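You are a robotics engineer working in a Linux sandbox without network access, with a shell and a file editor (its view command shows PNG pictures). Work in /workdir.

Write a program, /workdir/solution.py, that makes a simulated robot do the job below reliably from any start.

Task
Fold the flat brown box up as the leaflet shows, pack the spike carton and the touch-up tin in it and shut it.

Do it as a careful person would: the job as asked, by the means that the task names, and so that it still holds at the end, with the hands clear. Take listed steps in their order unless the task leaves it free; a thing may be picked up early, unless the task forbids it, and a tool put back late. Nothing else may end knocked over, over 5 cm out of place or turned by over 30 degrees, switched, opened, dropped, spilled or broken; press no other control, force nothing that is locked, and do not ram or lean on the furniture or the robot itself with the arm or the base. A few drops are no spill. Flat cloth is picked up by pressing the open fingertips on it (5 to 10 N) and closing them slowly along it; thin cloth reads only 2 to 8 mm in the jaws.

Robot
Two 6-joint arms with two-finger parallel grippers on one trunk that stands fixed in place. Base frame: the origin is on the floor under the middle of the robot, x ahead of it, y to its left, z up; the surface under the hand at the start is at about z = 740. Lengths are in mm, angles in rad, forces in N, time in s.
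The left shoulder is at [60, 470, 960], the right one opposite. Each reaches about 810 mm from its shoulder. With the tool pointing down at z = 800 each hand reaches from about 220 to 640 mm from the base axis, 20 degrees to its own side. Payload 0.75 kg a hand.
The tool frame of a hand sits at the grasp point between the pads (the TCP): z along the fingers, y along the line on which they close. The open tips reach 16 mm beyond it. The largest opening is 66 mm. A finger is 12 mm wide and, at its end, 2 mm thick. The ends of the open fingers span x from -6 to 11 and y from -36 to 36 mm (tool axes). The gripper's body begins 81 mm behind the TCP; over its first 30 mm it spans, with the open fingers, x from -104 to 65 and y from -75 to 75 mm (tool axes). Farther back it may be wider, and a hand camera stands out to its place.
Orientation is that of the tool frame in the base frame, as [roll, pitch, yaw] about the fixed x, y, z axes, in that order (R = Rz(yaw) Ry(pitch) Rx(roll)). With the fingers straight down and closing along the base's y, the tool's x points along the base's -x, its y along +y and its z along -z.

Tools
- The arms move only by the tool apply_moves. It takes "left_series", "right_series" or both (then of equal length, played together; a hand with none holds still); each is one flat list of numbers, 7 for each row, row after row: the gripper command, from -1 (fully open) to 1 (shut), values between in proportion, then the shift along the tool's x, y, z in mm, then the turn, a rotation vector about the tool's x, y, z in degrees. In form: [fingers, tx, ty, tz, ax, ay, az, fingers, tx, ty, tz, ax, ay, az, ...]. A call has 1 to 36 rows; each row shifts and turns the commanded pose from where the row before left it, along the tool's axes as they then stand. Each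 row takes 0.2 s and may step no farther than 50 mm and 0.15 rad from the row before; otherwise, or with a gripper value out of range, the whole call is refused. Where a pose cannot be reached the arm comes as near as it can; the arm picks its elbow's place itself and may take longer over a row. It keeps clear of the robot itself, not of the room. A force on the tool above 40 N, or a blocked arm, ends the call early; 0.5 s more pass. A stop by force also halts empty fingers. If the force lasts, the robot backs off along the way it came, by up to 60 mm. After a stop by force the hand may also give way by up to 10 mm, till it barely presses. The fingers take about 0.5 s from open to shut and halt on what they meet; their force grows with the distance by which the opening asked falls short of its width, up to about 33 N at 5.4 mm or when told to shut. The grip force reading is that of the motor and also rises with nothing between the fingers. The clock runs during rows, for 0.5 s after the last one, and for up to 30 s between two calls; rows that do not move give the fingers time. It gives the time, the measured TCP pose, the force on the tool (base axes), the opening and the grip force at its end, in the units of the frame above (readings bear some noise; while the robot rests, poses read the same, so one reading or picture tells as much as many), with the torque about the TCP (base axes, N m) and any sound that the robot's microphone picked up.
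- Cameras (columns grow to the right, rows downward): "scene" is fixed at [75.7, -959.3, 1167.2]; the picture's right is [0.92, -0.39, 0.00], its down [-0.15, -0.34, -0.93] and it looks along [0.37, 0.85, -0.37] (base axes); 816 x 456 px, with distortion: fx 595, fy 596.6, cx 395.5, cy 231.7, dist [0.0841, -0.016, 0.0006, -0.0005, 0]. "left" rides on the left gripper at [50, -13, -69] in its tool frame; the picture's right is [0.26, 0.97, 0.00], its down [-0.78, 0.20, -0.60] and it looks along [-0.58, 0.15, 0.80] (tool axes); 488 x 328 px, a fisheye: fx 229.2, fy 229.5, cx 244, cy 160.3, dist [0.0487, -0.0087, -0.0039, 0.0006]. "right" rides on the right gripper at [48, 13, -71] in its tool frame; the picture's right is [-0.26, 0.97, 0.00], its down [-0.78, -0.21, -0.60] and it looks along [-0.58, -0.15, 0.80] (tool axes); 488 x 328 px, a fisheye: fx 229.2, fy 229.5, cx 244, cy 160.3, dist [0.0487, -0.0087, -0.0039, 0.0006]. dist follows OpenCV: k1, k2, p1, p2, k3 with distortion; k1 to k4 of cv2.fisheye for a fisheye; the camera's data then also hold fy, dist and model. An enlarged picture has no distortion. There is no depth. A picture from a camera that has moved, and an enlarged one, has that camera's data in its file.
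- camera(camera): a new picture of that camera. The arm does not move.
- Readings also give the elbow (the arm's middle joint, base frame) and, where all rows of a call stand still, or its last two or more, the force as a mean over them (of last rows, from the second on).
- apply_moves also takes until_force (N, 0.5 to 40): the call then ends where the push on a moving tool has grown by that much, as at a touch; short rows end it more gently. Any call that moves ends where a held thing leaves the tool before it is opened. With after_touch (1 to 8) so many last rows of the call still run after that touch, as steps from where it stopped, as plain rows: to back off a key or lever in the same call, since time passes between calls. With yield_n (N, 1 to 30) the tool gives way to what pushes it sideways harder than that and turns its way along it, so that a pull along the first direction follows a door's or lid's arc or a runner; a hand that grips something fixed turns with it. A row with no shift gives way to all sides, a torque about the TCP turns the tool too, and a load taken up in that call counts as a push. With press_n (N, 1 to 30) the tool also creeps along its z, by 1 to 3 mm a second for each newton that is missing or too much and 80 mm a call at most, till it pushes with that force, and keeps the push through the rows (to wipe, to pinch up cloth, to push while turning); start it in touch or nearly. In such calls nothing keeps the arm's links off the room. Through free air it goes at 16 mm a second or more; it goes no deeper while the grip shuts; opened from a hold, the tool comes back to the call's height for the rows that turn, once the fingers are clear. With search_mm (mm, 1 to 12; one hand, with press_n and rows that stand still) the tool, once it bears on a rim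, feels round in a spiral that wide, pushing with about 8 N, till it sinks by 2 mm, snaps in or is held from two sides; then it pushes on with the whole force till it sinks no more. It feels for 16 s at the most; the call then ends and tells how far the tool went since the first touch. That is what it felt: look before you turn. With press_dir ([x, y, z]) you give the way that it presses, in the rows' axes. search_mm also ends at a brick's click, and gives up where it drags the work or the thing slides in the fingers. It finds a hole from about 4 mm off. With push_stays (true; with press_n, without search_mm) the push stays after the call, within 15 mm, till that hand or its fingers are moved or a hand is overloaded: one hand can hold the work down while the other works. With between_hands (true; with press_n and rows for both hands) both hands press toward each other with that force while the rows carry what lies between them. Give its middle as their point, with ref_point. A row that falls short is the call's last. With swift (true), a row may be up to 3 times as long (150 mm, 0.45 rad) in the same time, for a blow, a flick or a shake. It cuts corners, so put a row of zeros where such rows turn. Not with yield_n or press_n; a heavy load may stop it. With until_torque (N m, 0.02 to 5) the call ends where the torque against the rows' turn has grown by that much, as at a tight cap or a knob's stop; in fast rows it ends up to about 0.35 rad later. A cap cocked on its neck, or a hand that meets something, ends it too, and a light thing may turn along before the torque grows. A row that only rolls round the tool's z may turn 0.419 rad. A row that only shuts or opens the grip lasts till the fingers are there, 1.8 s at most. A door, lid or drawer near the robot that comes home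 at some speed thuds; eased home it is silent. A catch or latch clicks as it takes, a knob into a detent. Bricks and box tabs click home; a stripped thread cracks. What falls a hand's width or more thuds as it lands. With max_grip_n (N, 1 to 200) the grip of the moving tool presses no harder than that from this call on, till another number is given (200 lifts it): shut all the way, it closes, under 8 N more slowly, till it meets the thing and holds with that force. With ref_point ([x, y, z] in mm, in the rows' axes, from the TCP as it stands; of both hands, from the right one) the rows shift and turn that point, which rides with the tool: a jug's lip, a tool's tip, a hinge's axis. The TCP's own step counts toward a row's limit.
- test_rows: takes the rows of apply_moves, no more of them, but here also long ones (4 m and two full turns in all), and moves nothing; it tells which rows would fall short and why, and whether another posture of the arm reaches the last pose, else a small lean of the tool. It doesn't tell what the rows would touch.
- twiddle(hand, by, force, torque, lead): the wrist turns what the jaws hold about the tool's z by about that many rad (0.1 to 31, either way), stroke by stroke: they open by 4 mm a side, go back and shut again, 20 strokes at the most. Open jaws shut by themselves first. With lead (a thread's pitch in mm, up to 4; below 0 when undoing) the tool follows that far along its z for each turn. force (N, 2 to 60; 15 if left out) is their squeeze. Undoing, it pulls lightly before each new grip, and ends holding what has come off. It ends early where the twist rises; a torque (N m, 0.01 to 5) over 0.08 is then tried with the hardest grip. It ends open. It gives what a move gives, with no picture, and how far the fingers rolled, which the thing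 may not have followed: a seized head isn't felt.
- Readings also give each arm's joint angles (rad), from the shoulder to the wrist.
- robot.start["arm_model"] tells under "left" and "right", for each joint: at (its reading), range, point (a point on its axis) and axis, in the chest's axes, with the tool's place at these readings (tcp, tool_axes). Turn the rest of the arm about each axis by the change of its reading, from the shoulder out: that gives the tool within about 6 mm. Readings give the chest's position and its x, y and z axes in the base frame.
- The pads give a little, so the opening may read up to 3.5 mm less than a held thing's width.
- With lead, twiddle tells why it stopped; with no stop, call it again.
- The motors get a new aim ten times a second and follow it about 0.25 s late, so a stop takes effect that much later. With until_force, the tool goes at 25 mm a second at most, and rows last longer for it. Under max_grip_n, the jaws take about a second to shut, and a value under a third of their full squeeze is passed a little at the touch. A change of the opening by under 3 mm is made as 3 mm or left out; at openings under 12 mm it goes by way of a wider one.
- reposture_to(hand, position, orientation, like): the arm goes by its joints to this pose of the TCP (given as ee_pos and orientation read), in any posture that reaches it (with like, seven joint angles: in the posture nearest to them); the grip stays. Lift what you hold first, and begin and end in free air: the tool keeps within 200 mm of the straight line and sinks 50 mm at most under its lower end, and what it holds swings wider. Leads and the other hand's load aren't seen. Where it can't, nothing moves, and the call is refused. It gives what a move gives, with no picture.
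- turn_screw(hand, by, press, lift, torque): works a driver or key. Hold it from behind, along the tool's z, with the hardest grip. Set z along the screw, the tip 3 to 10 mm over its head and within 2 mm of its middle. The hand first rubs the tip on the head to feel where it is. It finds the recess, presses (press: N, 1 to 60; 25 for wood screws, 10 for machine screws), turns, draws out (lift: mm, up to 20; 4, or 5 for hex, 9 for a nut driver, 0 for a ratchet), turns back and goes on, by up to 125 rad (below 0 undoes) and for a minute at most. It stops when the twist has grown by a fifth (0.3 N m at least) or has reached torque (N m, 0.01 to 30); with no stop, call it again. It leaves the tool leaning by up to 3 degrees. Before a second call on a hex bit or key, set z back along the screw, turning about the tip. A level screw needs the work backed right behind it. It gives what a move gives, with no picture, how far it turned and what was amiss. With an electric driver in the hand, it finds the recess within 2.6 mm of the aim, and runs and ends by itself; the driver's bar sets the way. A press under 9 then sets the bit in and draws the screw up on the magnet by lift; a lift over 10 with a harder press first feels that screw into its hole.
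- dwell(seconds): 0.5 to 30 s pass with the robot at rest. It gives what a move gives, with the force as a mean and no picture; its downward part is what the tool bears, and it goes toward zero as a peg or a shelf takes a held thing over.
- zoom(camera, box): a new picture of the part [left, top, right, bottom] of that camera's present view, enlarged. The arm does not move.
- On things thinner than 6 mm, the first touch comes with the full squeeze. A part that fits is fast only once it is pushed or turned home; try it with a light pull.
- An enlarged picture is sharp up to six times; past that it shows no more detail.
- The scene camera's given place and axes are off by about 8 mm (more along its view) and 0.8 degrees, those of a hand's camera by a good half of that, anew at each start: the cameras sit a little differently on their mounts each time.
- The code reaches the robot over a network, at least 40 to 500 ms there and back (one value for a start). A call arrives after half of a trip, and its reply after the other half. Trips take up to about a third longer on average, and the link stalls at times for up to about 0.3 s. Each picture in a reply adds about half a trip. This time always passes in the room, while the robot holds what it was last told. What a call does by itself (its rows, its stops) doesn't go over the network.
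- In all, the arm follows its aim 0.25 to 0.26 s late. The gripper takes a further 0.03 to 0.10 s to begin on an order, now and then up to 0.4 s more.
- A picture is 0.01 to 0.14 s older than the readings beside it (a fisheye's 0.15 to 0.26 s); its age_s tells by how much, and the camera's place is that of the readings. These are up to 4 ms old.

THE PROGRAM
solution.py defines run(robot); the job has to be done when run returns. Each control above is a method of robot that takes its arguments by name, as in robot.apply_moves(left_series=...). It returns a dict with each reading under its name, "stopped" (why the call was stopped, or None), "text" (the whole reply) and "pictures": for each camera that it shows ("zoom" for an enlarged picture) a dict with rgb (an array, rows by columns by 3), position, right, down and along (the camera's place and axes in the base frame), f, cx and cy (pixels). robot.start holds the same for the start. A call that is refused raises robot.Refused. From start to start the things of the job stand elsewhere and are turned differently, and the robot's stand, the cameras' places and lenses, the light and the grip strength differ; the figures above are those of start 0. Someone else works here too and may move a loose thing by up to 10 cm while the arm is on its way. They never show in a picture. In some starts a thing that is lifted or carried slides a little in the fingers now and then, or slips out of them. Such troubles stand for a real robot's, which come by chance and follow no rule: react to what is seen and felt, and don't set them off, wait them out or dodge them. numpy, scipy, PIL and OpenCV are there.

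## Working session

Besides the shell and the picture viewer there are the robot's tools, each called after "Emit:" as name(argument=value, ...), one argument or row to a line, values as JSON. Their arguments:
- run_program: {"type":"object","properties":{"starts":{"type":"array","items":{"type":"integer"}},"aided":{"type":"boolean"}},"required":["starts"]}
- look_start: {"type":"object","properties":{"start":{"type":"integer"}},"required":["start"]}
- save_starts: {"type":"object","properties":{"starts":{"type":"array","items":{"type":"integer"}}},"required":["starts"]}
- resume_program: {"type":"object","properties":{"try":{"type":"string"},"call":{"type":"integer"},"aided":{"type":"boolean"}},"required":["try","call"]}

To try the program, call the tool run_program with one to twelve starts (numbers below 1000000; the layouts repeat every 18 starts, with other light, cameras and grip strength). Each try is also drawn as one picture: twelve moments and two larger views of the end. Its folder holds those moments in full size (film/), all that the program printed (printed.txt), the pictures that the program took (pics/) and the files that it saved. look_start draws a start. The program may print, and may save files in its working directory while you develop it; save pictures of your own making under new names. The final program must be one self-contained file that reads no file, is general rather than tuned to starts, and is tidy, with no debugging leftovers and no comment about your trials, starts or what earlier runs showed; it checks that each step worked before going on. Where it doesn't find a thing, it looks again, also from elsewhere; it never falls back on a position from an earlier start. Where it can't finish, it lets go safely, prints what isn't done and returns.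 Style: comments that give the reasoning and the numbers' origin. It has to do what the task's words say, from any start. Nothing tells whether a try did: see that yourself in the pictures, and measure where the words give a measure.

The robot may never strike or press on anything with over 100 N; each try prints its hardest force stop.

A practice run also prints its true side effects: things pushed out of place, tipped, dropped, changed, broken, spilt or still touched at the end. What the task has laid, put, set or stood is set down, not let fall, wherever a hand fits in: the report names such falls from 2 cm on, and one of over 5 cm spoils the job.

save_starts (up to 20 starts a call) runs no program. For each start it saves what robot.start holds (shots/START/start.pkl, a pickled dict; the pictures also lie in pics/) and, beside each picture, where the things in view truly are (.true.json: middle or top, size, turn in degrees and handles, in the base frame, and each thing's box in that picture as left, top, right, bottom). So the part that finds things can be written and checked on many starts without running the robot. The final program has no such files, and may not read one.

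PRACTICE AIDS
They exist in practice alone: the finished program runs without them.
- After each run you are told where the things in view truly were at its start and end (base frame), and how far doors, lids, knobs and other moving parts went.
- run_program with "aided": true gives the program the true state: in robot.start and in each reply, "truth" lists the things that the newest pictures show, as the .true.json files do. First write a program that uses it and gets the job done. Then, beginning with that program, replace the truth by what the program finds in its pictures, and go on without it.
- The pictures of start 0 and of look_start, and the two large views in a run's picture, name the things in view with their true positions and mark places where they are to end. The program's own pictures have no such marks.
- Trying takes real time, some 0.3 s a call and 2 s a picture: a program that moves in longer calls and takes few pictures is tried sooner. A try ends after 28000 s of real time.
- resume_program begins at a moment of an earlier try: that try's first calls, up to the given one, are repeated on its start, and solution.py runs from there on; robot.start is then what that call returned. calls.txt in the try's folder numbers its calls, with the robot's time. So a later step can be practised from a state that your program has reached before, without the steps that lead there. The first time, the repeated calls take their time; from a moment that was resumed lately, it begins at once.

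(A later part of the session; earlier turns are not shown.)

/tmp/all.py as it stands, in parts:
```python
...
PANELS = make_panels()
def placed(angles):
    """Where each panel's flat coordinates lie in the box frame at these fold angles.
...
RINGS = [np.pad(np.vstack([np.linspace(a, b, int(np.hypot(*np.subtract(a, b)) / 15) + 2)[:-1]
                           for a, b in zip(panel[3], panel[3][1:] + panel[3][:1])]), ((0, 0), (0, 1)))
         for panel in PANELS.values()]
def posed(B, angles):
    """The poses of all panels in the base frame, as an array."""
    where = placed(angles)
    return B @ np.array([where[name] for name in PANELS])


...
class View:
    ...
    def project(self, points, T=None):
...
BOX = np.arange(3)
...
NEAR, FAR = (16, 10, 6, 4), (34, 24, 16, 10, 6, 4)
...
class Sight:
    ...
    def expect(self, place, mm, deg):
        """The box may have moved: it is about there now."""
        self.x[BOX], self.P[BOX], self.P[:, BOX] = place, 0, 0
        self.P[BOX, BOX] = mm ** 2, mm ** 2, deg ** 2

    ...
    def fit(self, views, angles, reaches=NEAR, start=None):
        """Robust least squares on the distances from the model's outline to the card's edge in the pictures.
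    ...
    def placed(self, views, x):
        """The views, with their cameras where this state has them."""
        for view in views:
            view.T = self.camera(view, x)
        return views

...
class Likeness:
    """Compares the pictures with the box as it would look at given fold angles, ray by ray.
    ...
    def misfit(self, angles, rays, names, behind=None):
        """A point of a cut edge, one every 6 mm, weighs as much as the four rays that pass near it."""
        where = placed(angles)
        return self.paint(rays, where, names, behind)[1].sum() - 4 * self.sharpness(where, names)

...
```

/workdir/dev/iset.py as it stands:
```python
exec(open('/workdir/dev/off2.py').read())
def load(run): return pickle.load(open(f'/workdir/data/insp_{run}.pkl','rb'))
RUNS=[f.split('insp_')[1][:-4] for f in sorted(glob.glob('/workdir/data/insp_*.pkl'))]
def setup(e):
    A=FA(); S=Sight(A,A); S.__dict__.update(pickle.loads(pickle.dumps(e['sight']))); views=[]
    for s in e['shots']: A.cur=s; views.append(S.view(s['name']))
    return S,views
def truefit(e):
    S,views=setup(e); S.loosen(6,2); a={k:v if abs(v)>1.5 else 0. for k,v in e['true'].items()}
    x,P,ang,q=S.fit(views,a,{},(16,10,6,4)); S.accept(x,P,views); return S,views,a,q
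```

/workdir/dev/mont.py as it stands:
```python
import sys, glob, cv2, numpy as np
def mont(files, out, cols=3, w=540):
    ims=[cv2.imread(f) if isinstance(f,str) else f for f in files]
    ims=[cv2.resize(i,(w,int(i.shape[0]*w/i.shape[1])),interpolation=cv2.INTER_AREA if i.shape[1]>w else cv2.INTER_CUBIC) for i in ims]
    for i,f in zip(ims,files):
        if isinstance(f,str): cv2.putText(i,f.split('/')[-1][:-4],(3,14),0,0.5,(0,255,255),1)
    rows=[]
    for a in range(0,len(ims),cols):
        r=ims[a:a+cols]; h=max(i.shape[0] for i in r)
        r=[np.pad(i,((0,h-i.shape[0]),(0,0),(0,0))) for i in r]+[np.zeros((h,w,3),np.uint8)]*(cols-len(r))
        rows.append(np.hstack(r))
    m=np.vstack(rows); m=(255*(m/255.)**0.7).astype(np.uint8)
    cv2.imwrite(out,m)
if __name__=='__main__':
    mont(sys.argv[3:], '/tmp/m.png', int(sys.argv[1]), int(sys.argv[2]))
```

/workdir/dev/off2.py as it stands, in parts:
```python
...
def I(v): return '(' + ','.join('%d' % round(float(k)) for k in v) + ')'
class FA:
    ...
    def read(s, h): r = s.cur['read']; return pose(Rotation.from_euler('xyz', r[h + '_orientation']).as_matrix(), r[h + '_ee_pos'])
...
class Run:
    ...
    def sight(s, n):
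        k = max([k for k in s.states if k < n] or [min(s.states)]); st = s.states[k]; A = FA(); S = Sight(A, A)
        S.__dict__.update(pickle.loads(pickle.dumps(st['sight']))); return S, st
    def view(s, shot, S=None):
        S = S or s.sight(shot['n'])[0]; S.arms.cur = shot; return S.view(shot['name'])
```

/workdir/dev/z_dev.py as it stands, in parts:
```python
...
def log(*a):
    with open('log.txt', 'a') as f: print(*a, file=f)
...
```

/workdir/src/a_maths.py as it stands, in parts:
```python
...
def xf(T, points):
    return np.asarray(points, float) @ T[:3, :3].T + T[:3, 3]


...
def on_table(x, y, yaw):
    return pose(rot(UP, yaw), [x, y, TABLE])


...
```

```bash
cd /workdir; sed -n '/==== back wall/,$p' runs/085_start26/log.txt | grep -vE " (tray|level|edge|push|lifted|set|over|pressed|hold|travel) " | cut -c1-200 | head -70
```

```text
299 ==== back wall  t=613 real=600
299 slide 18.4 (398,-120,0) (0,170) (0,-30) | 
301 look left 0.97/113 err(0,-3,-1) d(0,0,0) WT-5 IW+6 | 
305 slid L(5,142,4)(-1,6,0) w0 f(-2,8,10) R(1,-62,2)(-5,5,0) w0 f(0,8,11) | box(379,-37,-1)d(3,-27,-1)
306 slid L(12,105,4)(-1,5,0) w0 f(-5,9,11) R(10,-98,2)(-5,5,0) w0 f(1,8,10) | box(387,-68,-1)d(9,-31,0)
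307 slid L(19,70,4)(-2,4,0) w0 f(-6,9,8) R(19,-135,3)(-4,3,0) w0 f(2,8,8) | box(396,-100,0)d(10,-32,1)
315 look all 1.00/561 err(0,-2,0) d(1,15,0) [] WT-5 IW+6 | box(398,-104,0)d(2,-4,0)
315 slide 19.8 (398,-120,0) (0,270) (0,-30) | 
317 look left 1.00/101 err(1,-2,0) d(0,0,0) WT-5 IW+6 | 
321 slid L(-2,271,6)(0,3,0) w0 f(-1,6,8) R(-2,-36,4)(-1,1,0) w0 f(4,9,8) | 
322 slid L(-2,267,6)(0,4,0) w0 f(-3,7,10) R(-3,-41,4)(-2,1,0) w0 f(5,9,8) | box(397,-109,0)d(-1,-5,0)
323 slid L(-2,264,6)(0,6,0) w0 f(-4,8,12) R(-3,-45,4)(-2,1,0) w0 f(3,10,10) | box(397,-112,0)d(0,-3,0)
331 look all 1.00/580 err(0,-2,0) d(0,1,0) [] WT-5 IW+6 | box(398,-117,0)d(1,-5,0)
331 plan m=24 right | 
333 look right 0.99/138 err(0,-2,0) d(0,1,0) WT-5 IW+6 | 
357 look all 1.00/520 err(1,-1,-1) d(0,2,0) [T=36 BW=0] WT+7 IW-6 | be-=85 T=36

357 ==== wing-  t=725 real=730
357 plan m=8 left along(-82,207) side12 flip-1 | 
359 look left 1.00/131 err(1,-1,-1) d(0,0,0) WT+7 IW-6 | 
383 look all 1.00/462 err(1,-1,0) d(1,-1,0) [W-=101] WT+7 IW-6 | W-=99 T=37

383 ==== wing+  t=790 real=809
383 plan m=8 left along(82,247) side-12 flip-1 | 
385 look left 0.99/87 err(1,-2,0) d(0,-1,0) WT+7 IW-6 | 
409 look all 1.00/451 err(2,0,0) d(0,-1,0) [W+=99] WT+7 IW-6 | W+=100 T=35

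409 ==== flap  t=864 real=886
409 slide 10.5 (398,-180,0) (0,270) (0,140) | 
411 look left 1.00/157 err(2,0,0) d(0,0,0) WT+7 IW-6 | 
415 slid L(-7,256,4)(-3,5,0) w0 f(-2,6,4) R(-8,126,3)(-5,8,0) w0 f(4,10,8) | be+=84 T=32 box(397,-127,1)d(-1,-9,0)
416 slid L(-8,236,4)(-3,6,0) w0 f(-4,9,8) R(-9,112,3)(-6,14,0) w0 f(4,10,11) | T=29 box(398,-140,1)d(1,-13,0)
417 slid L(-8,215,4)(-4,5,0) w0 f(-5,11,9) R(-10,95,3)(-7,17,0) w0 f(3,11,12) | be-=83 box(398,-157,1)d(0,-17,0)
425 look all 0.98/670 err(0,-4,0) d(0,10,1) [T=27] WT+6 IW-6 | T=27 box(398,-166,1)d(0,-9,1)
425 slide 13.7 (398,-180,0) (0,270) (0,140) | 
427 look left 1.00/135 err(0,-3,0) d(0,0,0) WT+6 IW-6 | 
431 slid L(-2,273,5)(-1,3,0) w0 f(0,5,15) R(-3,137,4)(-1,2,0) w0 f(6,9,7) | 
432 slid L(-2,273,5)(-3,6,0) w0 f(-5,10,11) R(-3,137,4)(-1,5,0) w0 f(3,9,8) | 
433 slid L(-2,271,4)(-3,9,0) w0 f(-8,12,13) R(-3,136,4)(-2,8,0) w0 f(4,9,10) | 
441 look all 0.97/635 err(0,-3,0) d(-2,6,0) [] WT+5 IW-6 | box(396,-172,0)d(-2,-5,-1)
441 plan m=22 left along(-36,288) side0 flip1 | 
443 look left 1.00/69 err(1,-3,0) d(0,-1,0) WT+5 IW-6 | 
465 look first 0.61/594 err(-4,-56,0) d(-21,13,-4) [T=2 BW=23 LF=0 W+=105 S-=82] FW+5 WT+4 IW-6 BW-5 LF-54 W++6 S--6 | BW=28 LF=54 T=0 box(380,-106,-4)d(-16,66,-4)
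465 look all 0.61/594 err(-4,-56,0) d(-21,13,-4) [T=2 BW=23 LF=0 W+=105 S-=82] FW+5 WT+4 IW-6 BW-5 LF-54 W++6 S--6 | 
465 trouble the box is not where it was | 
480 items (597,119,88) (224,-340,0) | 
480 look survey 0.99/1298 err(1,-2,-1) d(-16,67,-4) [T=0 BW=27 LF=61] WT+4 IW-6 LF+7 | 
484 look all 0.98/571 err(0,-1,0) d(0,1,0) [T=0 BW=27 LF=16] IW-6 LF-38 | 

484 ==== flap  t=1047 real=1109
487 look right 1.00/79 err(0,-1,0) d(0,0,0) IW-6 LF-38 | 
490 grip R(86,-31,35)(1,-1,0) w2 f(-1,-1,3) | box(378,-105,-4)d(-2,1,0)
497 look all 0.97/587 err(0,-2,0) d(-5,6,0) [T=0 BW=27] IW-6 LF-38 | box(393,-171,0)d(20,-65,4)
499 look right 1.00/71 err(0,-2,0) d(0,0,0) IW-6 LF-38 | 
502 grip R(85,-30,35)(0,0,0) w2 f(1,0,6) | box(391,-171,0)d(-2,0,0)
509 look all 0.97/599 err(0,-2,0) d(-6,6,0) [T=0 BW=27] IW-6 LF-38 | 
511 look right 1.00/64 err(0,-2,0) d(0,0,0) IW-6 LF-38 | 
514 grip R(85,-29,33)(0,1,-2) w2 f(2,1,3) | box(389,-172,-1)d(-2,-1,-1)
521 look all 0.97/601 err(0,-2,0) d(-1,-2,0) [T=0 BW=27] IW-6 LF-38 | L=-2 box(397,-180,0)d(8,-8,1)
521 plan m=6 left along(-36,288) side0 flip1 | 
523 look left 0.61/102 err(0,-2,0) d(0,0,0) IW-6 LF-38 | 
523 trouble the box is not where it was | 
538 items (594,118,90) (222,-341,0) | 
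538 look survey 0.94/932 err(0,-3,0) d(0,-1,0) [] IW-6 LF-38 | 
542 look all 0.97/603 err(0,-2,0) d(0,1,0) [] IW-6 LF-38 | 

542 ==== flap  t=1195 real=1245
542 plan m=6 left along(-36,288) side0 flip1 | 
544 look left 0.61/103 err(0,-2,0) d(0,0,0) IW-6 LF-38 | 
544 trouble the box is not where it was | 
```

```bash
cd /workdir; sed -n '/==== wing-/,$p' runs/085_start35/log.txt | cut -c1-200 | head -70; sed -n '/^441 plan/,/^465 look first/p' runs/085_start26/log.txt | cut -c1-200
```

```text
429 ==== wing-  t=962 real=962
429 plan m=-2 right along(-82,227) side24 flip1 | 
433 look right 0.93/108 err(1,-5,0) d(0,-1,0) FW+31 WT+36 IW+32 BW+6 L-8 fe++6 be++4 fe-+6 | 
436 hold L(26,222,8)(9,-5,-1) w0 f(5,-9,25) | IW=52 BW=0 L=0 S+=64 be+=60 T=24 box(400,122,179)d(-2,-1,-1)
437 level 6.6 | 
438 edge R(-97,230,14)(-1,4,0) w66 f(-13,-3,6) | 
439 push R(-95,230,15)(-2,3,0) w66 f(-21,-1,-2) | be+=62 T=26
440 lifted R(-57,214,39)(21,-12,-7) w66 f(-15,-6,-7) | W-=79
443 set R(-109,227,20)(-3,1,1) w66 f(-2,0,2) | W-=41
445 over R(-45,225,34)(3,-4,-2) w25 f(7,5,3) | W-=146
446 pressed R(-41,224,27)(2,-4,1) w25 f(-3,-1,6) | W-=160
447 pressed R(-38,226,20)(2,-3,1) w24 f(-10,-4,14) | W-=172
457 look all 0.94/404 err(0,-5,0) d(-1,-2,0) [S+=79 W-=102] FW+35 WT+40 IW+38 BW+4 L-4 fe++7 be++19 fe-+7 | FW=49 WT=48 BW=26 L=4 S+=76 fe+=83 be+=66 W-=100 T=0

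457 ==== flap  t=1045 real=1051
459 look left 1.00/14 err(0,-5,0) d(0,0,0) FW+35 WT+40 IW+38 BW+4 L-4 fe++7 be++19 fe-+7 | 
462 grip L(84,-32,34)(-1,-2,-1) w2 f(-2,0,4) | BW=13 S+=87 fe+=85 be+=69 box(402,122,178)d(-2,0,-1)
469 look all 0.94/488 err(1,-5,0) d(-2,5,-2) [T=0 BW=17 S+=87] FW+35 WT+40 IW+38 BW+4 L-6 fe++5 be++16 fe-+7 | box(399,180,178)d(5,-58,0)
469 plan m=6 right along(0,288) side-24 flip-1 | 
471 look right 0.98/65 err(1,-3,0) d(0,-2,0) FW+35 WT+40 IW+38 BW+5 L-6 fe++5 be++16 fe-+7 | 
474 hold L(3,204,7)(3,-4,-1) w0 f(-3,4,25) | BW=-1 L=1 T=14
475 level 4.9 | 
476 edge R(9,299,13)(8,-1,0) w66 f(7,14,8) | 
477 push R(8,297,14)(7,-1,0) w66 f(11,29,3) | box(398,181,178)d(1,-1,0)
478 lifted R(9,264,59)(9,-19,16) w66 f(-3,5,5) | LF=76
481 set R(-2,311,19)(-3,0,1) w66 f(0,0,3) | LF=39
483 over R(2,256,44)(4,-2,0) w46 f(-6,-2,-3) | LF=108
493 look all 0.96/377 err(1,-4,1) d(0,-1,0) [LF=63] FW+35 WT+40 IW+38 L-4 fe++5 be++16 fe-+7 | BW=14 L=4 LF=61 T=0

493 ==== tabs again  t=1158 real=1172
493 plan m=35 left | 
496 look left 0.96/104 err(1,-4,1) d(0,0,0) FW+35 WT+40 IW+38 L-4 fe++5 be++16 fe-+7 W-+6 | 
498 press L(2,-61,61)(2,-1,0) w0 f(-2,1,4) | FW=45 WT=54 IW=60 BW=12 fe-=82 T=2
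499 press L(7,-66,29)(8,-5,0) w0 f(0,0,3) | FW=47 BW=-3 L=6 S+=86 fe-=84 T=21 box(399,188,179)d(0,-7,1)
500 press L(15,-73,-25)(16,-11,-1) w0 f(3,0,3) | BW=-19 T=40 box(398,321,-178)d(4,-133,3)
501 press L(20,-81,-104)(21,-18,-1) w0 f(3,0,5) | BW=21 T=0 box(351,408,172)d(44,-88,-10) HEARD thud
510 look first 0.00/396 err(49,-230,7) d(0,0,0) [T=96 BW=50] T+96 FW+43 WT+35 IW+30 BW+28 L-6 fe++7 be++15 fe-+7 | 
510 look all 0.00/396 err(49,-230,7) d(0,0,0) [T=96 BW=50] T+96 FW+43 WT+35 IW+30 BW+28 L-6 fe++7 be++15 fe-+7 | 
510 trouble the box is not where it was | 
525 items (575,153,-10) (229,143,0) | 
525 look survey 0.09/43 err(84,-97,85) d(-31,-134,78) [] FW+43 WT+35 IW+30 BW-6 L-6 fe++7 be++15 fe-+7 | 
540 items (576,151,-10) (231,145,0) | 
540 look survey 0.24/46 err(140,-68,70) d(-87,-164,63) [] FW+43 WT+35 IW+30 BW-4 L-6 S++6 fe++7 be++15 fe-+7 | 
555 items (576,153,-10) (234,140,0) | 
555 look survey 0.05/42 err(62,-104,85) d(-9,-126,79) [] FW+43 WT+35 IW+30 BW-6 L-6 fe++7 be++15 fe-+7 | 
RESULT Stopped: the box is not to be seen. Not done: tabs again, spike carton, touch-up tin, lid shut
DONE 
end n=560 t=1334 real=1313
441 plan m=22 left along(-36,288) side0 flip1 | 
443 look left 1.00/69 err(1,-3,0) d(0,-1,0) WT+5 IW-6 | 
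446 hold R(-36,182,3)(0,-5,0) w0 f(-3,0,23) | 
447 level 2.2 | 
448 edge L(-43,300,9)(-9,0,0) w66 f(-6,12,8) | 
449 push L(-43,300,9)(-9,2,0) w66 f(-8,26,5) | 
450 lifted L(-44,263,56)(-10,-20,16) w66 f(1,5,1) | LF=82
453 set L(-34,314,12)(0,3,-2) w66 f(-3,3,2) | LF=41
455 over L(-38,257,40)(-4,-1,-1) w46 f(3,-1,-3) | LF=111
465 look first 0.61/594 err(-4,-56,0) d(-21,13,-4) [T=2 BW=23 LF=0 W+=105 S-=82] FW+5 WT+4 IW-6 BW-5 LF-54 W++6 S--6 | BW=28 LF=54 T=0 box(380,-106,-4)d(-16,66,-4)
```

```bash
cd /workdir; sed -n '/==== front wall/,/==== wing-/p' runs/085_start35/log.txt | cut -c1-190
```

```text
286 ==== front wall  t=623 real=607
286 plan m=14 left along(0,-82) side20 flip1 | 
288 look left 0.94/94 err(2,-7,0) d(0,0,0) fe--5 be-+9 | 
291 hold R(1,24,5)(1,5,0) w0 f(3,4,24) | 
293 . L(-5,-130,24)(3,7,2) w66 f(3,-2,2) | 
294 . L(-4,-116,31)(3,5,0) w66 f(3,-4,0) | FW=34
295 . L(-4,-97,43)(3,5,-1) w66 f(5,-5,2) | FW=44 WT=4 IW=4 S+=87 S-=89
296 . L(-2,-83,57)(4,4,-4) w60 f(6,-6,-1) | FW=62 IW=2 fe+=86 fe-=87
297 . L(-1,-74,75)(4,4,-6) w51 f(-1,-1,-5) | FW=78 WT=2 fe+=88
298 . L(-2,-60,82)(3,4,-4) w45 f(7,-8,0) | FW=90 fe+=90 fe-=90
299 . L(-2,-53,81)(3,1,-6) w46 f(6,-14,2) | WT=16 IW=10
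300 . L(-2,-41,80)(3,5,-4) w45 f(4,-12,3) | WT=40
301 . L(1,-30,77)(6,8,-2) w45 f(4,-9,3) | WT=56 fe+=93
302 . L(2,-29,60)(6,4,-11) w44 f(6,-6,6) | FW=88 WT=88 S+=89 fe+=90
303 . L(1,-28,53)(5,3,-11) w44 f(5,-4,7) | WT=97 IW=13
304 . L(1,-36,55)(5,4,-8) w44 f(-4,10,4) | 
305 . L(0,-46,59)(5,4,-3) w44 f(0,7,5) | IW=9
307 back L(-8,-151,52)(0,1,0) w50 f(4,-2,3) | FW=50 WT=56 IW=3 fe+=87 fe-=87
308 . L(-7,-88,49)(0,4,-1) w50 f(4,-4,4) | FW=86 WT=68 fe+=89 fe-=89
309 . L(-6,-75,49)(1,6,-1) w50 f(4,-5,4) | FW=90 WT=71
310 . L(-6,-66,49)(2,5,-2) w50 f(5,-5,3) | WT=75
311 . L(-5,-66,40)(1,1,-5) w50 f(4,-5,4) | WT=91 IW=7
312 . L(-4,-63,34)(1,1,-5) w50 f(5,-6,4) | WT=97 IW=12
313 . L(-4,-64,27)(0,1,-3) w42 f(6,-5,7) | IW=27
314 . L(-4,-67,15)(-2,-1,-4) w34 f(5,-6,5) | IW=48
315 . L(-3,-70,4)(-1,-1,-5) w31 f(5,-6,4) | IW=58
316 . L(-3,-72,4)(-1,0,-4) w26 f(-8,10,-1) | WT=95 IW=66
317 pinch L(-2,-81,5)(0,3,-6) w8 f(-9,13,-9) | WT=71 IW=109 box(372,2,-178)d(-1,-2,1)
318 eased L(-2,-81,5)(0,2,-6) w9 f(-5,8,-10) | 
319 drag L(-2,-81,5)(0,2,0) w9 f(0,3,12) | WT=76 IW=104
320 drag L(-2,-81,2)(0,2,0) w9 f(1,2,20) | WT=80 IW=100 HEARD click, click
322 open L(-6,-85,3)(-4,-2,0) w40 f(2,-3,3) | 
330 look all 1.00/651 err(2,-6,0) d(-1,-2,0) [FW=90 WT=78 IW=100 fe+=82 fe-=83] fe+-8 fe--7 be-+9 | 

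330 ==== tabs  t=720 real=715
330 plan m=30 left | 
332 look left 1.00/79 err(2,-6,0) d(0,0,0) fe+-8 fe--7 be-+9 | 
334 press L(1,-63,52)(1,-2,0) w0 f(0,0,6) | 
335 press L(1,-63,52)(1,-3,0) w0 f(-2,1,10) | IW=98
336 press L(1,-65,51)(2,-4,0) w0 f(-4,4,16) | WT=84 IW=95 BW=-2
337 press L(2,-65,50)(2,-5,0) w0 f(-1,2,22) | WT=95 IW=85 T=2
345 look all 1.00/532 err(2,-6,0) d(1,-3,0) [] WT-5 IW+6 be-+9 | BW=0 T=0 box(370,4,-178)d(2,-2,0)

345 ==== back wall  t=757 real=749
345 slide 19.5 (398,120,180) (0,-30) (0,270) | 
347 look left 1.00/117 err(2,-6,0) d(0,1,0) WT-5 IW+6 be-+9 | 
351 slid L(-4,-72,6)(6,2,0) w0 f(-1,10,9) R(-3,238,5)(3,6,0) w0 f(5,6,10) | box(374,34,-178)d(-5,-30,0)
352 slid L(-16,-115,6)(4,0,0) w0 f(-2,8,8) R(-11,197,5)(2,6,0) w0 f(6,7,9) | box(384,70,-179)d(-11,-36,-1)
353 slid L(-26,-155,6)(4,0,0) w0 f(-1,8,8) R(-18,157,5)(2,6,0) w0 f(4,6,7) | box(392,105,-179)d(-9,-35,0)
361 look all 1.00/412 err(2,-7,1) d(1,12,1) [] WT-5 IW+6 be++4 be-+9 | box(395,115,-180)d(-3,-10,-1)
361 slide 19.8 (398,120,180) (0,-30) (0,270) | 
363 look left 0.92/106 err(2,-7,1) d(0,0,0) WT-5 IW+6 be++4 be-+9 | 
367 slid L(4,-36,7)(2,0,0) w0 f(-6,10,9) R(1,272,5)(0,3,0) w0 f(-3,3,12) | 
368 slid L(5,-40,7)(4,0,0) w0 f(-4,9,11) R(2,269,5)(0,5,0) w0 f(5,8,10) | box(394,118,-180)d(1,-3,0)
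369 slid L(5,-45,7)(4,0,0) w0 f(-5,9,9) R(2,265,5)(0,5,0) w0 f(4,8,10) | box(394,122,-180)d(0,-4,0)
377 look all 1.00/411 err(2,-7,0) d(2,0,0) [] WT-5 IW+6 be++4 be-+9 | box(394,127,-180)d(0,-5,0)
377 plan m=25 left | 
379 look left 0.99/112 err(3,-7,0) d(0,0,0) WT-5 IW+6 be++4 be-+9 | 
382 hold R(0,120,5)(0,4,0) w0 f(-1,-2,21) | 
385 tray L(0,-79,69)(0,-3,-9) w0 f(1,-11,-3) | BW=-3 L=3 T=13
386 tray L(-7,-63,107)(-7,-7,-10) w0 f(0,-13,1) | WT=90 IW=89 BW=-10 L=10 T=22
387 tray L(-9,-35,144)(-9,-9,-7) w0 f(2,-14,6) | WT=86 IW=93 BW=-20 L=20 be-=75 T=34 box(395,124,180)d(-1,4,0)
388 tray L(-8,1,176)(-9,-7,-4) w0 f(2,-11,5) | WT=80 IW=99 BW=-30 L=30 T=48 box(396,120,180)d(-1,4,0)
389 tray L(-8,44,196)(-8,-6,-2) w0 f(3,-6,1) | FW=88 WT=57 IW=92 S-=86 be-=80 T=64
390 tray L(4,97,178)(4,5,-1) w0 f(4,-4,8) | FW=91 WT=54 IW=61 BW=0 L=12 S+=86 S-=85 be+=88 be-=88 T=78 box(396,128,180)d(0,-8,0)
391 tray L(4,96,178)(4,4,-1) w0 f(6,-3,7) | 
392 tray L(3,56,176)(3,8,-1) w0 f(-2,3,4) | be+=86 be-=86 T=64
393 tray L(3,11,163)(3,5,1) w0 f(-4,1,3) | be+=84 be-=83 T=49
394 tray L(2,-26,141)(3,5,2) w0 f(-3,1,3) | be+=82 be-=80 T=35
403 look all 0.81/514 err(3,-5,0) d(-2,-2,0) [T=32 BW=9] FW+32 WT+36 IW+32 BW+8 L-11 fe++5 be++4 fe-+6 | FW=53 IW=57 fe+=85 fe-=84 T=31

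403 ==== wing+  t=886 real=885
403 plan m=3 right along(82,207) side-12 flip1 | 
405 look right 0.90/87 err(3,-6,0) d(-1,0,0) FW+32 WT+36 IW+32 BW+9 L-11 fe++5 be++4 fe-+6 | 
408 hold L(-15,205,5)(4,-2,-1) w0 f(0,-1,24) | BW=-6 L=6 T=37
409 level 5.8 | 
410 edge R(97,209,14)(1,9,0) w66 f(14,8,11) | 
411 push R(97,209,14)(3,8,0) w66 f(24,9,10) | 
412 lifted R(54,210,61)(-25,10,17) w66 f(6,3,5) | W+=88
415 set R(107,203,18)(0,3,0) w66 f(1,2,3) | W+=44
417 over R(43,206,36)(-6,3,1) w25 f(0,-2,4) | W+=145
418 pressed R(41,209,29)(-4,5,2) w25 f(1,-3,6) | W+=158
419 pressed R(39,213,21)(-2,10,1) w25 f(6,3,11) | W+=172
429 look all 0.94/443 err(1,-6,0) d(0,6,0) [T=0 BW=34 W+=102] FW+31 WT+36 IW+32 BW+6 L-8 fe++6 fe-+6 | BW=27 L=8 W+=100 T=0 box(398,121,-180)d(-2,6,0)

429 ==== wing-  t=962 real=962
```

```bash
cd /workdir; cat dev/off2.py dev/vw.py dev/ev.py | head -90; python3 dev/vw.py 085_start26 482,483,484
```

```text
"""Offline access to a run's shots with the saved filter state: load(run) -> shots; mkview(shot, state)"""
import sys, glob, pickle, time, json
sys.path.insert(0, '/workdir/dev')
from mont import mont
SRC = ''.join(open(f).read() for f in sorted(glob.glob('/workdir/src/[a-z]_*.py'))); open('/tmp/all.py', 'w').write(SRC)
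exec(compile(SRC, '/tmp/all.py', 'exec'))
np.set_printoptions(precision=1, suppress=True, linewidth=200)
def I(v): return '(' + ','.join('%d' % round(float(k)) for k in v) + ')'
class FA:
    def __init__(s): s.frame = np.eye(4); s.offset = {h: np.zeros(6) for h in HANDS}; s.cur = None
    def read(s, h): r = s.cur['read']; return pose(Rotation.from_euler('xyz', r[h + '_orientation']).as_matrix(), r[h + '_ee_pos'])
    def camera(s, camera): return {'pictures': {camera: s.cur['picture']}}
class Run:
    def __init__(s, run):
        s.dir = (glob.glob(f'/workdir/runs/{run}') or sorted(glob.glob(f'/workdir/runs/{run}_*')))[-1]; s.shots = pickle.load(open(s.dir + '/shots.pkl', 'rb')); s.states = pickle.load(open(s.dir + '/states.pkl', 'rb'))
    def sight(s, n):
        k = max([k for k in s.states if k < n] or [min(s.states)]); st = s.states[k]; A = FA(); S = Sight(A, A)
        S.__dict__.update(pickle.loads(pickle.dumps(st['sight']))); return S, st
    def view(s, shot, S=None):
        S = S or s.sight(shot['n'])[0]; S.arms.cur = shot; return S.view(shot['name'])
"""vw.py RUN n,n,... [layer]: pictures of these calls"""
exec(open('/workdir/dev/off2.py').read())
R=Run(sys.argv[1]); want=list(map(int,sys.argv[2].split(','))); ims=[]
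for s in R.shots:
    if s['n'] in want:
        im=np.ascontiguousarray(s['picture']['rgb'][...,::-1])
        if s['name']=='scene':
            S,st=R.sight(s['n']); v=R.view(s,S); u,w=v.project(np.array([*s['place'][:2],760])).astype(int)
            u=np.clip(u-150,0,816-300); w=np.clip(w-110,0,456-200); im=np.ascontiguousarray(im[w:w+200,u:u+300])
        im=cv2.resize(im,(560,376),interpolation=cv2.INTER_CUBIC); cv2.putText(im,'%d %s'%(s['n'],s['name']),(3,14),0,0.5,(0,255,255),1); ims.append(im)
mont(ims,'/tmp/m.png',int(sys.argv[3]) if len(sys.argv)>3 else 3,560 if len(sys.argv)<4 else 1680//int(sys.argv[3]))
"""ev.py MODE PART: MODE exp (from expected+before), bef (from before only), neg (previous pictures, expected angles)"""
exec(open('/workdir/dev/iset.py').read())
SH={'front': 'FW', 'top': 'WT', 'inner': 'IW', 'back': 'BW', 'lid': 'L', 'flap': 'LF', 'floor': 'T'}
def expected(e, last):
    ch={k for k in PANELS if abs(e['true'][k]-last[k])>8}
    w=e['what']
    if not ch and w not in('tabs','tabs again'): return {}
    if 'side' in w:
        t=[k for k in ch if k.startswith('side')]
        return {t[0]:94,'front ear'+t[0][-1]:-41,'back ear'+t[0][-1]:-41} if t else {}
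    if 'ear' in w: return {w:80,'side'+w[-1]:90}
    if 'wing' in w: return {w:94}
    return {'front bent':{'front':23,'top':0,'inner':0},'front wall':{'front':90,'top':80,'inner':100},'tabs':{'top':90,'inner':90},'tabs again':{'top':90,'inner':90},
      'back wall':{'floor':36,'back':0} if 'floor' in ch else {},'flap':{'flap':68} if 'flap' in ch else {},'lid up':{'floor':0,'back':32},'lid shut':{'back':88,'lid':95,'flap':85}}.get(w,{})
mode,part=sys.argv[1],int(sys.argv[2]); out=[]
for run in RUNS[part::2][:int(sys.argv[3]) if len(sys.argv)>3 else 99]:
    D=load(run); last=dict.fromkeys(PANELS,0.); prev=None
    for e in D:
        e['true']={**dict.fromkeys(PANELS,0.),**e['true']}
        exp=expected(e,last); use=prev if mode=='neg' else e
        if exp and use:
            t=time.time(); S,views=setup(use); S.loosen(4,1.5); hope={**last,**exp}; start=last if mode=='bef' else hope
            x,P,_,q=S.fit(views,start,{k:3. for k in start if abs(start[k])>2},(16,10,6,4)); q0=agreement(q)
            a=Likeness(views,on_table(*x[BOX]),S.chart).best_angles([last] if mode=='bef' else [hope,last],list(exp))
            x,P,a2,q=S.fit(views,a,{k:3. for k in a if abs(a[k])>2},(16,10,6,4))
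            out.append(dict(run=run,n=use['n'],what=e['what'],names=list(exp),true=use['true'],a=a,a2=a2,q0=q0,q=agreement(q),t=time.time()-t))
        last={k:v if abs(v)>1.5 else 0. for k,v in e['true'].items()}; prev=e
pickle.dump(out,open(f'/tmp/ev_{mode}{part}.pkl','wb'))
```

View /tmp/m.png

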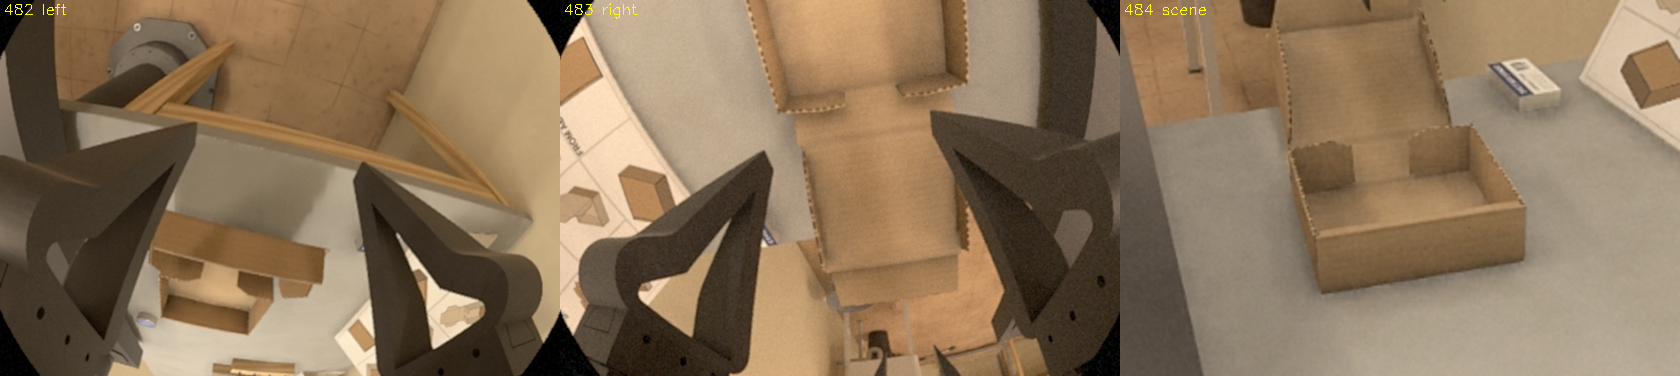

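```bash
cd /workdir; cat > dev/curve.py <<'P'
"""curve.py RUN N NAME lo,hi,step: misfit over one angle, others true, for the inspection that ended with call N"""
exec(open('/workdir/dev/off2.py').read())
R=Run(sys.argv[1]); n=int(sys.argv[2]); name=sys.argv[3]
k=min([k for k in R.states if k>=n] or [max(R.states)]); S,st=R.sight(k+1); sh=[s for s in R.shots if n-3<s['n']<=n]; views=[R.view(s,S) for s in sh]
true={**dict.fromkeys(PANELS,0.),**sh[-1]['angles']}; true={k:v if abs(v)>2.5 else 0. for k,v in true.items()}
S.expect(sh[-1]['place'],8,2); f=S.fit(views,true,FAR); print('true',{k:round(v) for k,v in true.items()},'share %.2f'%f.share); S.placed(views,f.x); B=on_table(*f.x[BOX])
if len(sys.argv)>5: true.update(eval(sys.argv[5]))
rng=range(*eval(sys.argv[4])); print(' '*6,*['%5d'%a for a in rng])
for label,vs in [(v.name,[v]) for v in views]+[('all',views)]:
    L=Likeness(vs,B,S.chart); c=np.array([L.misfit({**true,name:a},L.rays,PANELS) for a in rng]); print('%-6s'%label,*['%5.0f'%x for x in c-c.min()])
ims=[]
for v,s in zip(views,sh):
    im=np.ascontiguousarray(s['picture']['rgb'][...,::-1]); im=cv2.resize(im,None,fx=2,fy=2)
    for T,ring in zip(posed(B,true),RINGS): cv2.polylines(im,[np.int32(2*v.project(xf(T,ring))+.5)],True,(0,255,0),1)
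    u,w=(2*v.project(xf(B,[0,80,40]))).astype(int); u=np.clip(u-280,0,im.shape[1]-560); w=np.clip(w-230,0,im.shape[0]-460); ims.append(im[w:w+460,u:u+560])
cv2.imwrite('/tmp/m.png',np.hstack(ims))
P
python3 dev/curve.py 085_start35 403 front 30,100,8 "dict(top=90,inner=90)"; python3 dev/curve.py 085_start35 493 front 30,100,8 "dict(top=90,inner=90)";  python3 dev/curve.py 085_start26 484 flap 0,100,8
```

```text
true {'floor': 31, 'front': 53, 'top': 52, 'inner': 57, 'back': 0, 'lid': 11, 'flap': 0, 'side+': 86, 'front ear+': 85, 'back ear+': 82, 'wing+': 0, 'side-': 85, 'front ear-': 84, 'back ear-': 80, 'wing-': 0} share 1.00
          30    38    46    54    62    70    78    86    94
left     754   460   211     0    31   147   254   334   372
right     61    81   124   155   145   129    96    48     0
scene    239   121    39     0    70   141   208   307   371
all      900   508   219     0    91   263   403   534   589
true {'floor': 0, 'front': 49, 'top': 48, 'inner': 52, 'back': 14, 'lid': 4, 'flap': 61, 'side+': 87, 'front ear+': 85, 'back ear+': 69, 'wing+': 100, 'side-': 85, 'front ear-': 83, 'back ear-': 80, 'wing-': 100} share 0.99
          30    38    46    54    62    70    78    86    94
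left       0     0     0     0     0     0     0     0     0
right    130   129   111    87    70    45    27     0    14
scene    218   200    92     0    44    58   106   156   201
all      260   241   116     0    27    16    46    68   128
true {'floor': 0, 'front': 90, 'top': 83, 'inner': 96, 'back': 28, 'lid': 0, 'flap': 54, 'side+': 89, 'front ear+': 90, 'back ear+': 83, 'wing+': 100, 'side-': 89, 'front ear-': 90, 'back ear-': 83, 'wing-': 99} share 1.00
           0     8    16    24    32    40    48    56    64    72    80    88    96
left     464   192   281   494   642   662   452   343   201    85    15     0    20
right     72     7     0     5    15    33    60    92   158   259   278   272   247
scene     74    18     0     5    17    44    87   140   191   220   239   263   257
all      394     0    64   287   457   523   382   358   333   346   314   318   307
```

View /tmp/m.png

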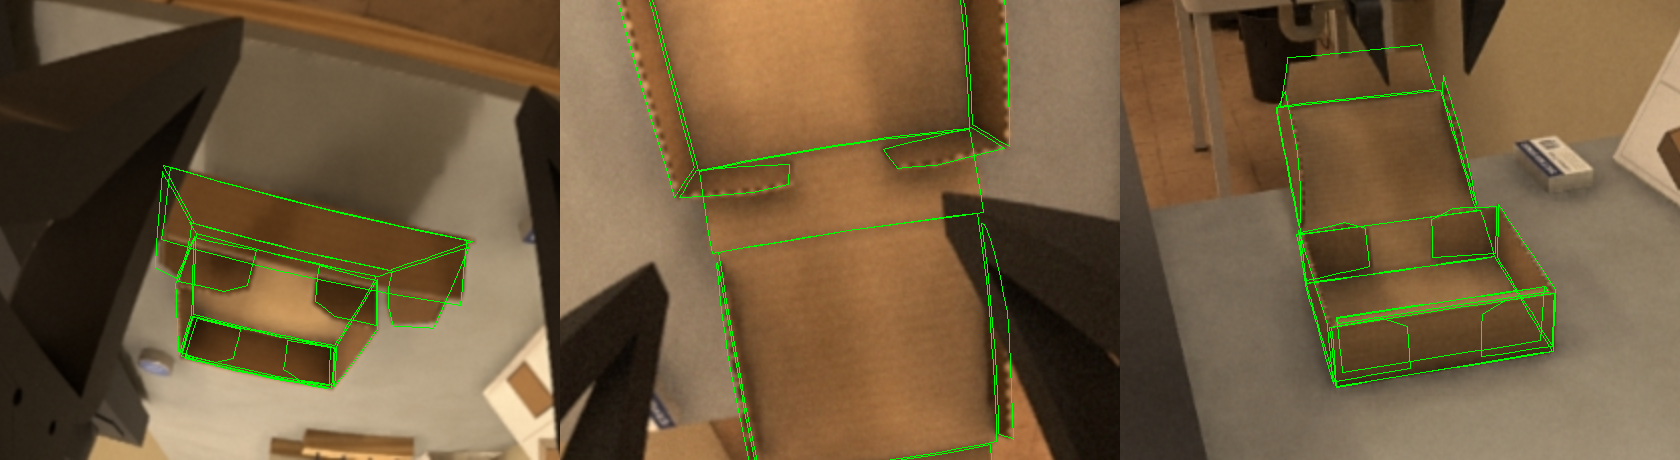

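```bash
cd /workdir; sed -n '1,/==== far side/p' runs/085_start33/log.txt | grep -vE " (item|items|grip|felt|down) " | cut -c1-170 | tail -52; python3 dev/slides.py 085 | grep near
```

```text
10 ==== near side  t=11 real=20
10 park spike carton 18.2 -101.3 | 
10 carry spike carton 21.6 L(258,-94,166)(2,-1,0) w66 f(-7,1,0) (545,160,120) | 
27 park touch-up tin 16.0 -105.6 | 
27 carry touch-up tin 13.3 R(-57,219,189)(1,1,-1) w66 f(-1,-2,0) (220,-410,180) | 
45 slide -7.9 (415,-50,-166) (55,-30) (0,270) | 
47 look left 1.00/95 err(0,-4,0) d(3,0,0) | 
51 slid L(85,-28,6)(-13,-6,0) w0 f(-11,1,12) R(-38,259,3)(11,11,0) w0 f(8,9,18) | box(474,-110,146)d(11,-10,9)
52 slid L(119,-17,6)(-13,-10,0) w0 f(-8,-1,11) R(-87,212,4)(7,12,0) w0 f(5,8,13) | box(467,-80,161)d(23,-21,15)
53 slid L(140,2,6)(-15,-12,0) w0 f(-7,-3,14) R(-121,149,4)(3,14,0) w0 f(6,11,13) | box(452,-51,177)d(24,-23,16) ton(540,191,750,120,0)
61 look all 0.98/661 err(0,-3,0) d(-30,12,-12) [] | box(445,-49,-178)d(7,-2,5)
61 moved spike carton (540,186,120) | 
61 slide 15.8 (415,-50,-166) (0,-170) (0,270) | 
63 look left 0.93/117 err(0,-2,0) d(0,-1,0) | 
67 slid L(17,-178,3)(-5,-4,0) w0 f(-9,4,10) R(0,269,3)(6,0,0) w0 f(10,2,13) | box(439,-47,-176)d(6,-2,2)
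68 slid L(37,-180,3)(-8,-6,0) w0 f(-10,3,11) R(-8,266,3)(6,0,0) w0 f(10,3,10) | box(433,-45,-173)d(6,-2,3)
69 slid L(57,-181,3)(-8,-8,0) w0 f(-9,2,10) R(-17,264,3)(6,1,0) w0 f(9,4,10) | box(427,-44,-170)d(6,-2,3)
77 look all 0.99/666 err(1,-3,0) d(-10,2,-2) [] | box(425,-45,-168)d(2,1,2)
77 plan m=14 right along(86,0) side0 flip1 | 
79 look right 1.00/110 err(1,-3,0) d(-1,-1,0) | 
82 hold L(-7,-18,4)(1,-3,0) w0 f(4,-3,26) | 
83 level 1.2 | 
84 edge R(106,8,8)(0,10,0) w66 f(14,7,6) | 
85 trouble stopped in row 6 (left hand): the force on the tool passed its limit at 40 N (the readings are from after the stop); the commanded pose is now the measured one
100 look survey 1.00/1419 err(4,-2,0) d(-9,-1,1) [S+=0 fe+=0 be+=0] | 
104 look all 0.99/664 err(0,-4,0) d(4,1,0) [S+=2 fe+=0 be+=2] | 

104 ==== near side  t=176 real=166
104 plan m=15 right along(86,0) side0 flip1 | 
106 look right 1.00/109 err(1,-4,0) d(0,-1,0) | 
109 hold L(-8,-18,4)(0,-3,0) w0 f(5,-6,32) | 
110 level 0.5 | 
111 trouble stopped in row 8 (left hand): the force on the tool passed its limit at 40 N (the readings are from after the stop); the commanded pose is now the measured on
126 look survey 0.99/1160 err(3,-2,0) d(-3,-1,0) [S+=0 fe+=0 be+=0] | 
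130 look all 0.99/663 err(0,-4,0) d(3,1,0) [S+=2 fe+=0 be+=0] | 

130 ==== near side  t=226 real=219
130 plan m=15 right along(86,0) side0 flip1 | 
132 look right 1.00/110 err(0,-4,0) d(0,-1,0) | 
135 hold L(-9,-17,4)(-1,-2,0) w0 f(0,-1,22) | 
136 level 1.0 | 
137 edge R(106,9,8)(0,11,0) w66 f(14,9,9) | 
138 push R(103,9,8)(-1,11,0) w66 f(28,11,7) | box(435,-42,-167)d(-3,0,0)
139 lifted R(68,11,58)(-19,13,15) w66 f(8,0,3) | S+=67 box(439,-40,-166)d(-4,-1,1)
142 set R(118,-2,12)(0,0,-1) w66 f(4,4,3) | S+=32
144 over R(42,0,38)(-6,2,3) w25 f(0,-2,5) | S+=134
145 pressed R(41,1,33)(-5,3,3) w24 f(3,-1,14) | S+=141 fe+=-12 be+=-12
146 pressed R(34,1,22)(-6,3,3) w24 f(6,-1,19) | S+=161 fe+=-77 be+=-77
156 look all 0.99/764 err(1,-3,1) d(-6,0,1) [S+=95 fe+=-42 be+=-41] | S+=93 fe+=-41 be+=-41 box(437,-41,-166)d(2,0,0)

156 ==== far side  t=289 real=285
1.04 085_start31  near side [(0,-170),(0,110)]       way(59,26)    miss(15,3)     0.26 turn 9
1.04 085_start26  near side [(55,170),(0,-110)]      way(257,198)  miss(25,22)    0.10 turn -30
1.07 085_start35  near side [(0,-170),(0,230)]       way(147,85)   miss(61,10)    0.41 turn 29
1.07 085_start31  near side [(55,-30),(0,270)]       way(113,134)  miss(37,27)    0.28 turn 35
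1.12 085_start35  near side [(0,-110),(0,270)]       way(17,15)    miss(4,3)      0.25 turn 5
1.14 085_start25  near side [(0,-170),(0,270)]       way(49,23)    miss(9,1)      0.19 turn 9
1.15 085_start33  near side [(0,-170),(0,270)]       way(65,26)    miss(15,2)     0.24 turn 12
1.22 085_start35  near side [(0,-170),(0,110)]       way(62,18)    miss(24,2)     0.38 turn 9
1.23 085_start33  near side [(55,-30),(0,270)]       way(107,190)  miss(33,26)    0.17 turn 57
1.29 085_start25  near side [(55,-30),(0,270)]       way(86,206)   miss(29,25)    0.14 turn 57
```

```bash
cd /workdir; cat > dev/holds.py <<'P'
exec(open('/workdir/dev/off2.py').read())
out=[]
for f in sorted(sum((glob.glob(f'/workdir/runs/{r}_*/log.txt') for r in sys.argv[1:]),[])):
    rec={e['n']:e for e in pickle.load(open(f[:-7]+'rec.pkl','rb'))}; L=open(f).read().split('\n'); step=''
    for i,l in enumerate(L):
        m=re.match(r'\d+ ==== (.*?)  t=',l)
        if m: step=m[1]
        m=re.match(r'(\d+) hold ([LR])',l)
        if not m or not ('side' in step) or ' level ' not in L[i+1]: continue
        n=int(m[1]); h={'L':'left','R':'right'}[m[2]]; B=rec[n]['frame']; row=[]
        for k in range(n,n+5):
            if k in rec:
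                e=rec[k]; F=np.array(e['r'][h+'_ft_force']); row.append('%2d'%np.linalg.norm(F)+('!' if e['r']['stopped'] else ' '))
                if e['r']['stopped']: break
        e=rec[n+3] if n+3 in rec else rec[n]
        p0,p1=rec[n]['place'],rec[min(n+4,max(rec))]['place']
        out.append('%s %s %s N%d %s Fh%s Fp%s slip %.0f'%(step[:4],f.split('/')[-2][:11].ljust(11),m[2],rec[n]['opts'].get('press_n',0),' '.join(row),I(rec[n]['r'][h+'_ft_force']),I(e['r'][h+'_ft_force']),np.linalg.norm((p1-p0)[:2])))
print('\n'.join(sorted(out)))
P
python3 dev/holds.py 083 084 085
```

```text
far  083_start11 L N21 24  24  25  27  26  Fh(-1,0,24) Fp(-10,-2,26) slip 1
far  083_start12 L N21 24  26  26  26  26  Fh(2,-2,25) Fp(-9,-2,24) slip 1
far  083_start15 L N21 25  26  26  27  26  Fh(-2,2,25) Fp(-13,3,24) slip 1
far  083_start16 L N21 24  24  26  28  28  Fh(0,1,25) Fp(-11,0,26) slip 0
far  083_start17 L N21 22  23  24  25  25  Fh(-1,1,23) Fp(-8,-3,24) slip 0
far  083_start18 L N21 25  26  25  26  26  Fh(-1,1,26) Fp(-14,3,23) slip 0
far  083_start2  L N21 24  25  25  29  29  Fh(2,-2,24) Fp(-13,6,26) slip 1
far  083_start21 L N21 26  27  28  27  26  Fh(0,2,26) Fp(-10,0,26) slip 0
far  083_start6  L N21 25  24  24  25  22  Fh(3,-6,24) Fp(-5,-11,22) slip 1
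far  083_start9  L N21 26  27  28  29  28  Fh(-2,4,27) Fp(-9,-1,28) slip 0
far  084_start36 L N21 25  26  28  29  29  Fh(-3,3,25) Fp(-11,2,27) slip 0
far  084_start37 L N21 25  25  25  26  26  Fh(2,-2,25) Fp(-10,-1,25) slip 0
far  084_start38 L N21 25  26  26  30  28  Fh(0,-1,25) Fp(-10,-1,29) slip 1
far  084_start40 L N21 24  26  26  30  29  Fh(1,-1,25) Fp(-12,3,28) slip 0
far  084_start41 L N21 24  26  27  30  27  Fh(-3,3,24) Fp(-12,3,27) slip 1
far  084_start43 L N21 25  27  28  30  31  Fh(-1,2,25) Fp(-15,6,26) slip 0
far  084_start44 L N21 24  25  26  28  28  Fh(-1,5,23) Fp(-12,4,25) slip 1
far  084_start46 L N21 26  27  28  28  28  Fh(-3,3,26) Fp(-12,1,26) slip 0
far  084_start49 L N21 25  25  25  30  30  Fh(-1,1,26) Fp(-13,6,27) slip 0
far  084_start50 L N21 24  25  25  26  26  Fh(1,-2,25) Fp(-11,0,24) slip 1
far  085_start25 L N21 25  27  29  33  30  Fh(-4,4,25) Fp(-14,6,30) slip 0
far  085_start26 L N21 25  26  25  27  25  Fh(0,1,25) Fp(-9,-2,26) slip 0
far  085_start31 L N21 27  25  27  29  28  Fh(0,-1,27) Fp(-11,1,28) slip 0
far  085_start33 L N21 25  26  28  33  31  Fh(-1,1,25) Fp(-16,7,28) slip 1
far  085_start35 L N21 24  26  26  27  25  Fh(0,1,24) Fp(-7,-6,26) slip 0
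near 083_start11 L N24 31  31  29  31  29  Fh(-5,7,31) Fp(4,8,31) slip 4
near 083_start12 L N21 24  26  25  26  28  Fh(3,-4,24) Fp(8,3,25) slip 4
near 083_start15 L N21 24  24  24   2! Fh(0,0,25) Fp(2,-1,1) slip 5
near 083_start15 L N24 31  32  30  31  32  Fh(-4,3,31) Fp(2,7,31) slip 3
near 083_start16 L N21 24  24  24  26  25  Fh(-4,1,24) Fp(6,6,25) slip 4
near 083_start17 L N21 25  28  25  27  27  Fh(-3,4,26) Fp(5,7,26) slip 4
near 083_start18 L N21 27  26  27  28  28  Fh(-5,4,26) Fp(6,7,27) slip 3
near 083_start2  L N21 24  25  24  26  26  Fh(-5,2,24) Fp(10,0,25) slip 7
near 083_start21 L N21 25  26  24  26  25  Fh(-5,2,26) Fp(5,6,26) slip 6
near 083_start6  L N21 25  26  26  28  28  Fh(-1,-1,26) Fp(8,5,27) slip 6
near 083_start9  L N21 27  26  24  28  26  Fh(-4,4,27) Fp(9,5,27) slip 3
near 084_start36 L N21 25  26  25  28  28  Fh(-4,4,25) Fp(4,10,26) slip 5
near 084_start37 L N21 24  25  24  25  27  Fh(-2,-2,24) Fp(9,0,24) slip 6
near 084_start38 L N21 23  24  24  27  25  Fh(3,-5,23) Fp(15,-3,23) slip 5
near 084_start40 L N21 27  26  27  27  26  Fh(-4,5,27) Fp(8,4,26) slip 4
near 084_start41 L N21 24  25  24  25  25  Fh(4,-6,23) Fp(2,5,24) slip 8
near 084_start43 L N20 25  25  25  26   2! Fh(-3,3,25) Fp(9,1,25) slip 8
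near 084_start43 L N24 27  27  27  29  28  Fh(0,-4,28) Fp(9,0,28) slip 3
near 084_start44 L N21 24  24  23  26  26  Fh(2,-5,24) Fp(11,2,24) slip 7
near 084_start46 L N21 24  24  25  23  24  Fh(-1,-3,24) Fp(4,5,23) slip 6
near 084_start49 L N18 23  21  22  19  21  Fh(-3,3,23) Fp(10,2,17) slip 10
near 084_start49 L N24 27  30  26   2! Fh(-4,2,27) Fp(2,0,2) slip 6
near 084_start50 L N21 23  24  24  25  24  Fh(1,-3,24) Fp(11,-1,23) slip 8
near 085_start25 L N21 23  24  24  22  23  Fh(1,-3,23) Fp(6,3,21) slip 8
near 085_start26 L N21 23  25  25  26  26  Fh(1,-4,24) Fp(13,0,24) slip 6
near 085_start31 L N21 25  26  25  26  26  Fh(-1,0,25) Fp(8,4,24) slip 6
near 085_start33 L N18 21  23  21  23  22  Fh(0,1,22) Fp(8,5,22) slip 7
near 085_start33 L N21 26  26  25   2! Fh(-4,2,26) Fp(1,0,3) slip 6
near 085_start33 L N24 32  33   4! Fh(-7,5,32) Fp(6,-5,-5) slip 0
near 085_start35 L N21 22  25  24  28  24  Fh(-1,-1,23) Fp(14,0,25) slip 8
```

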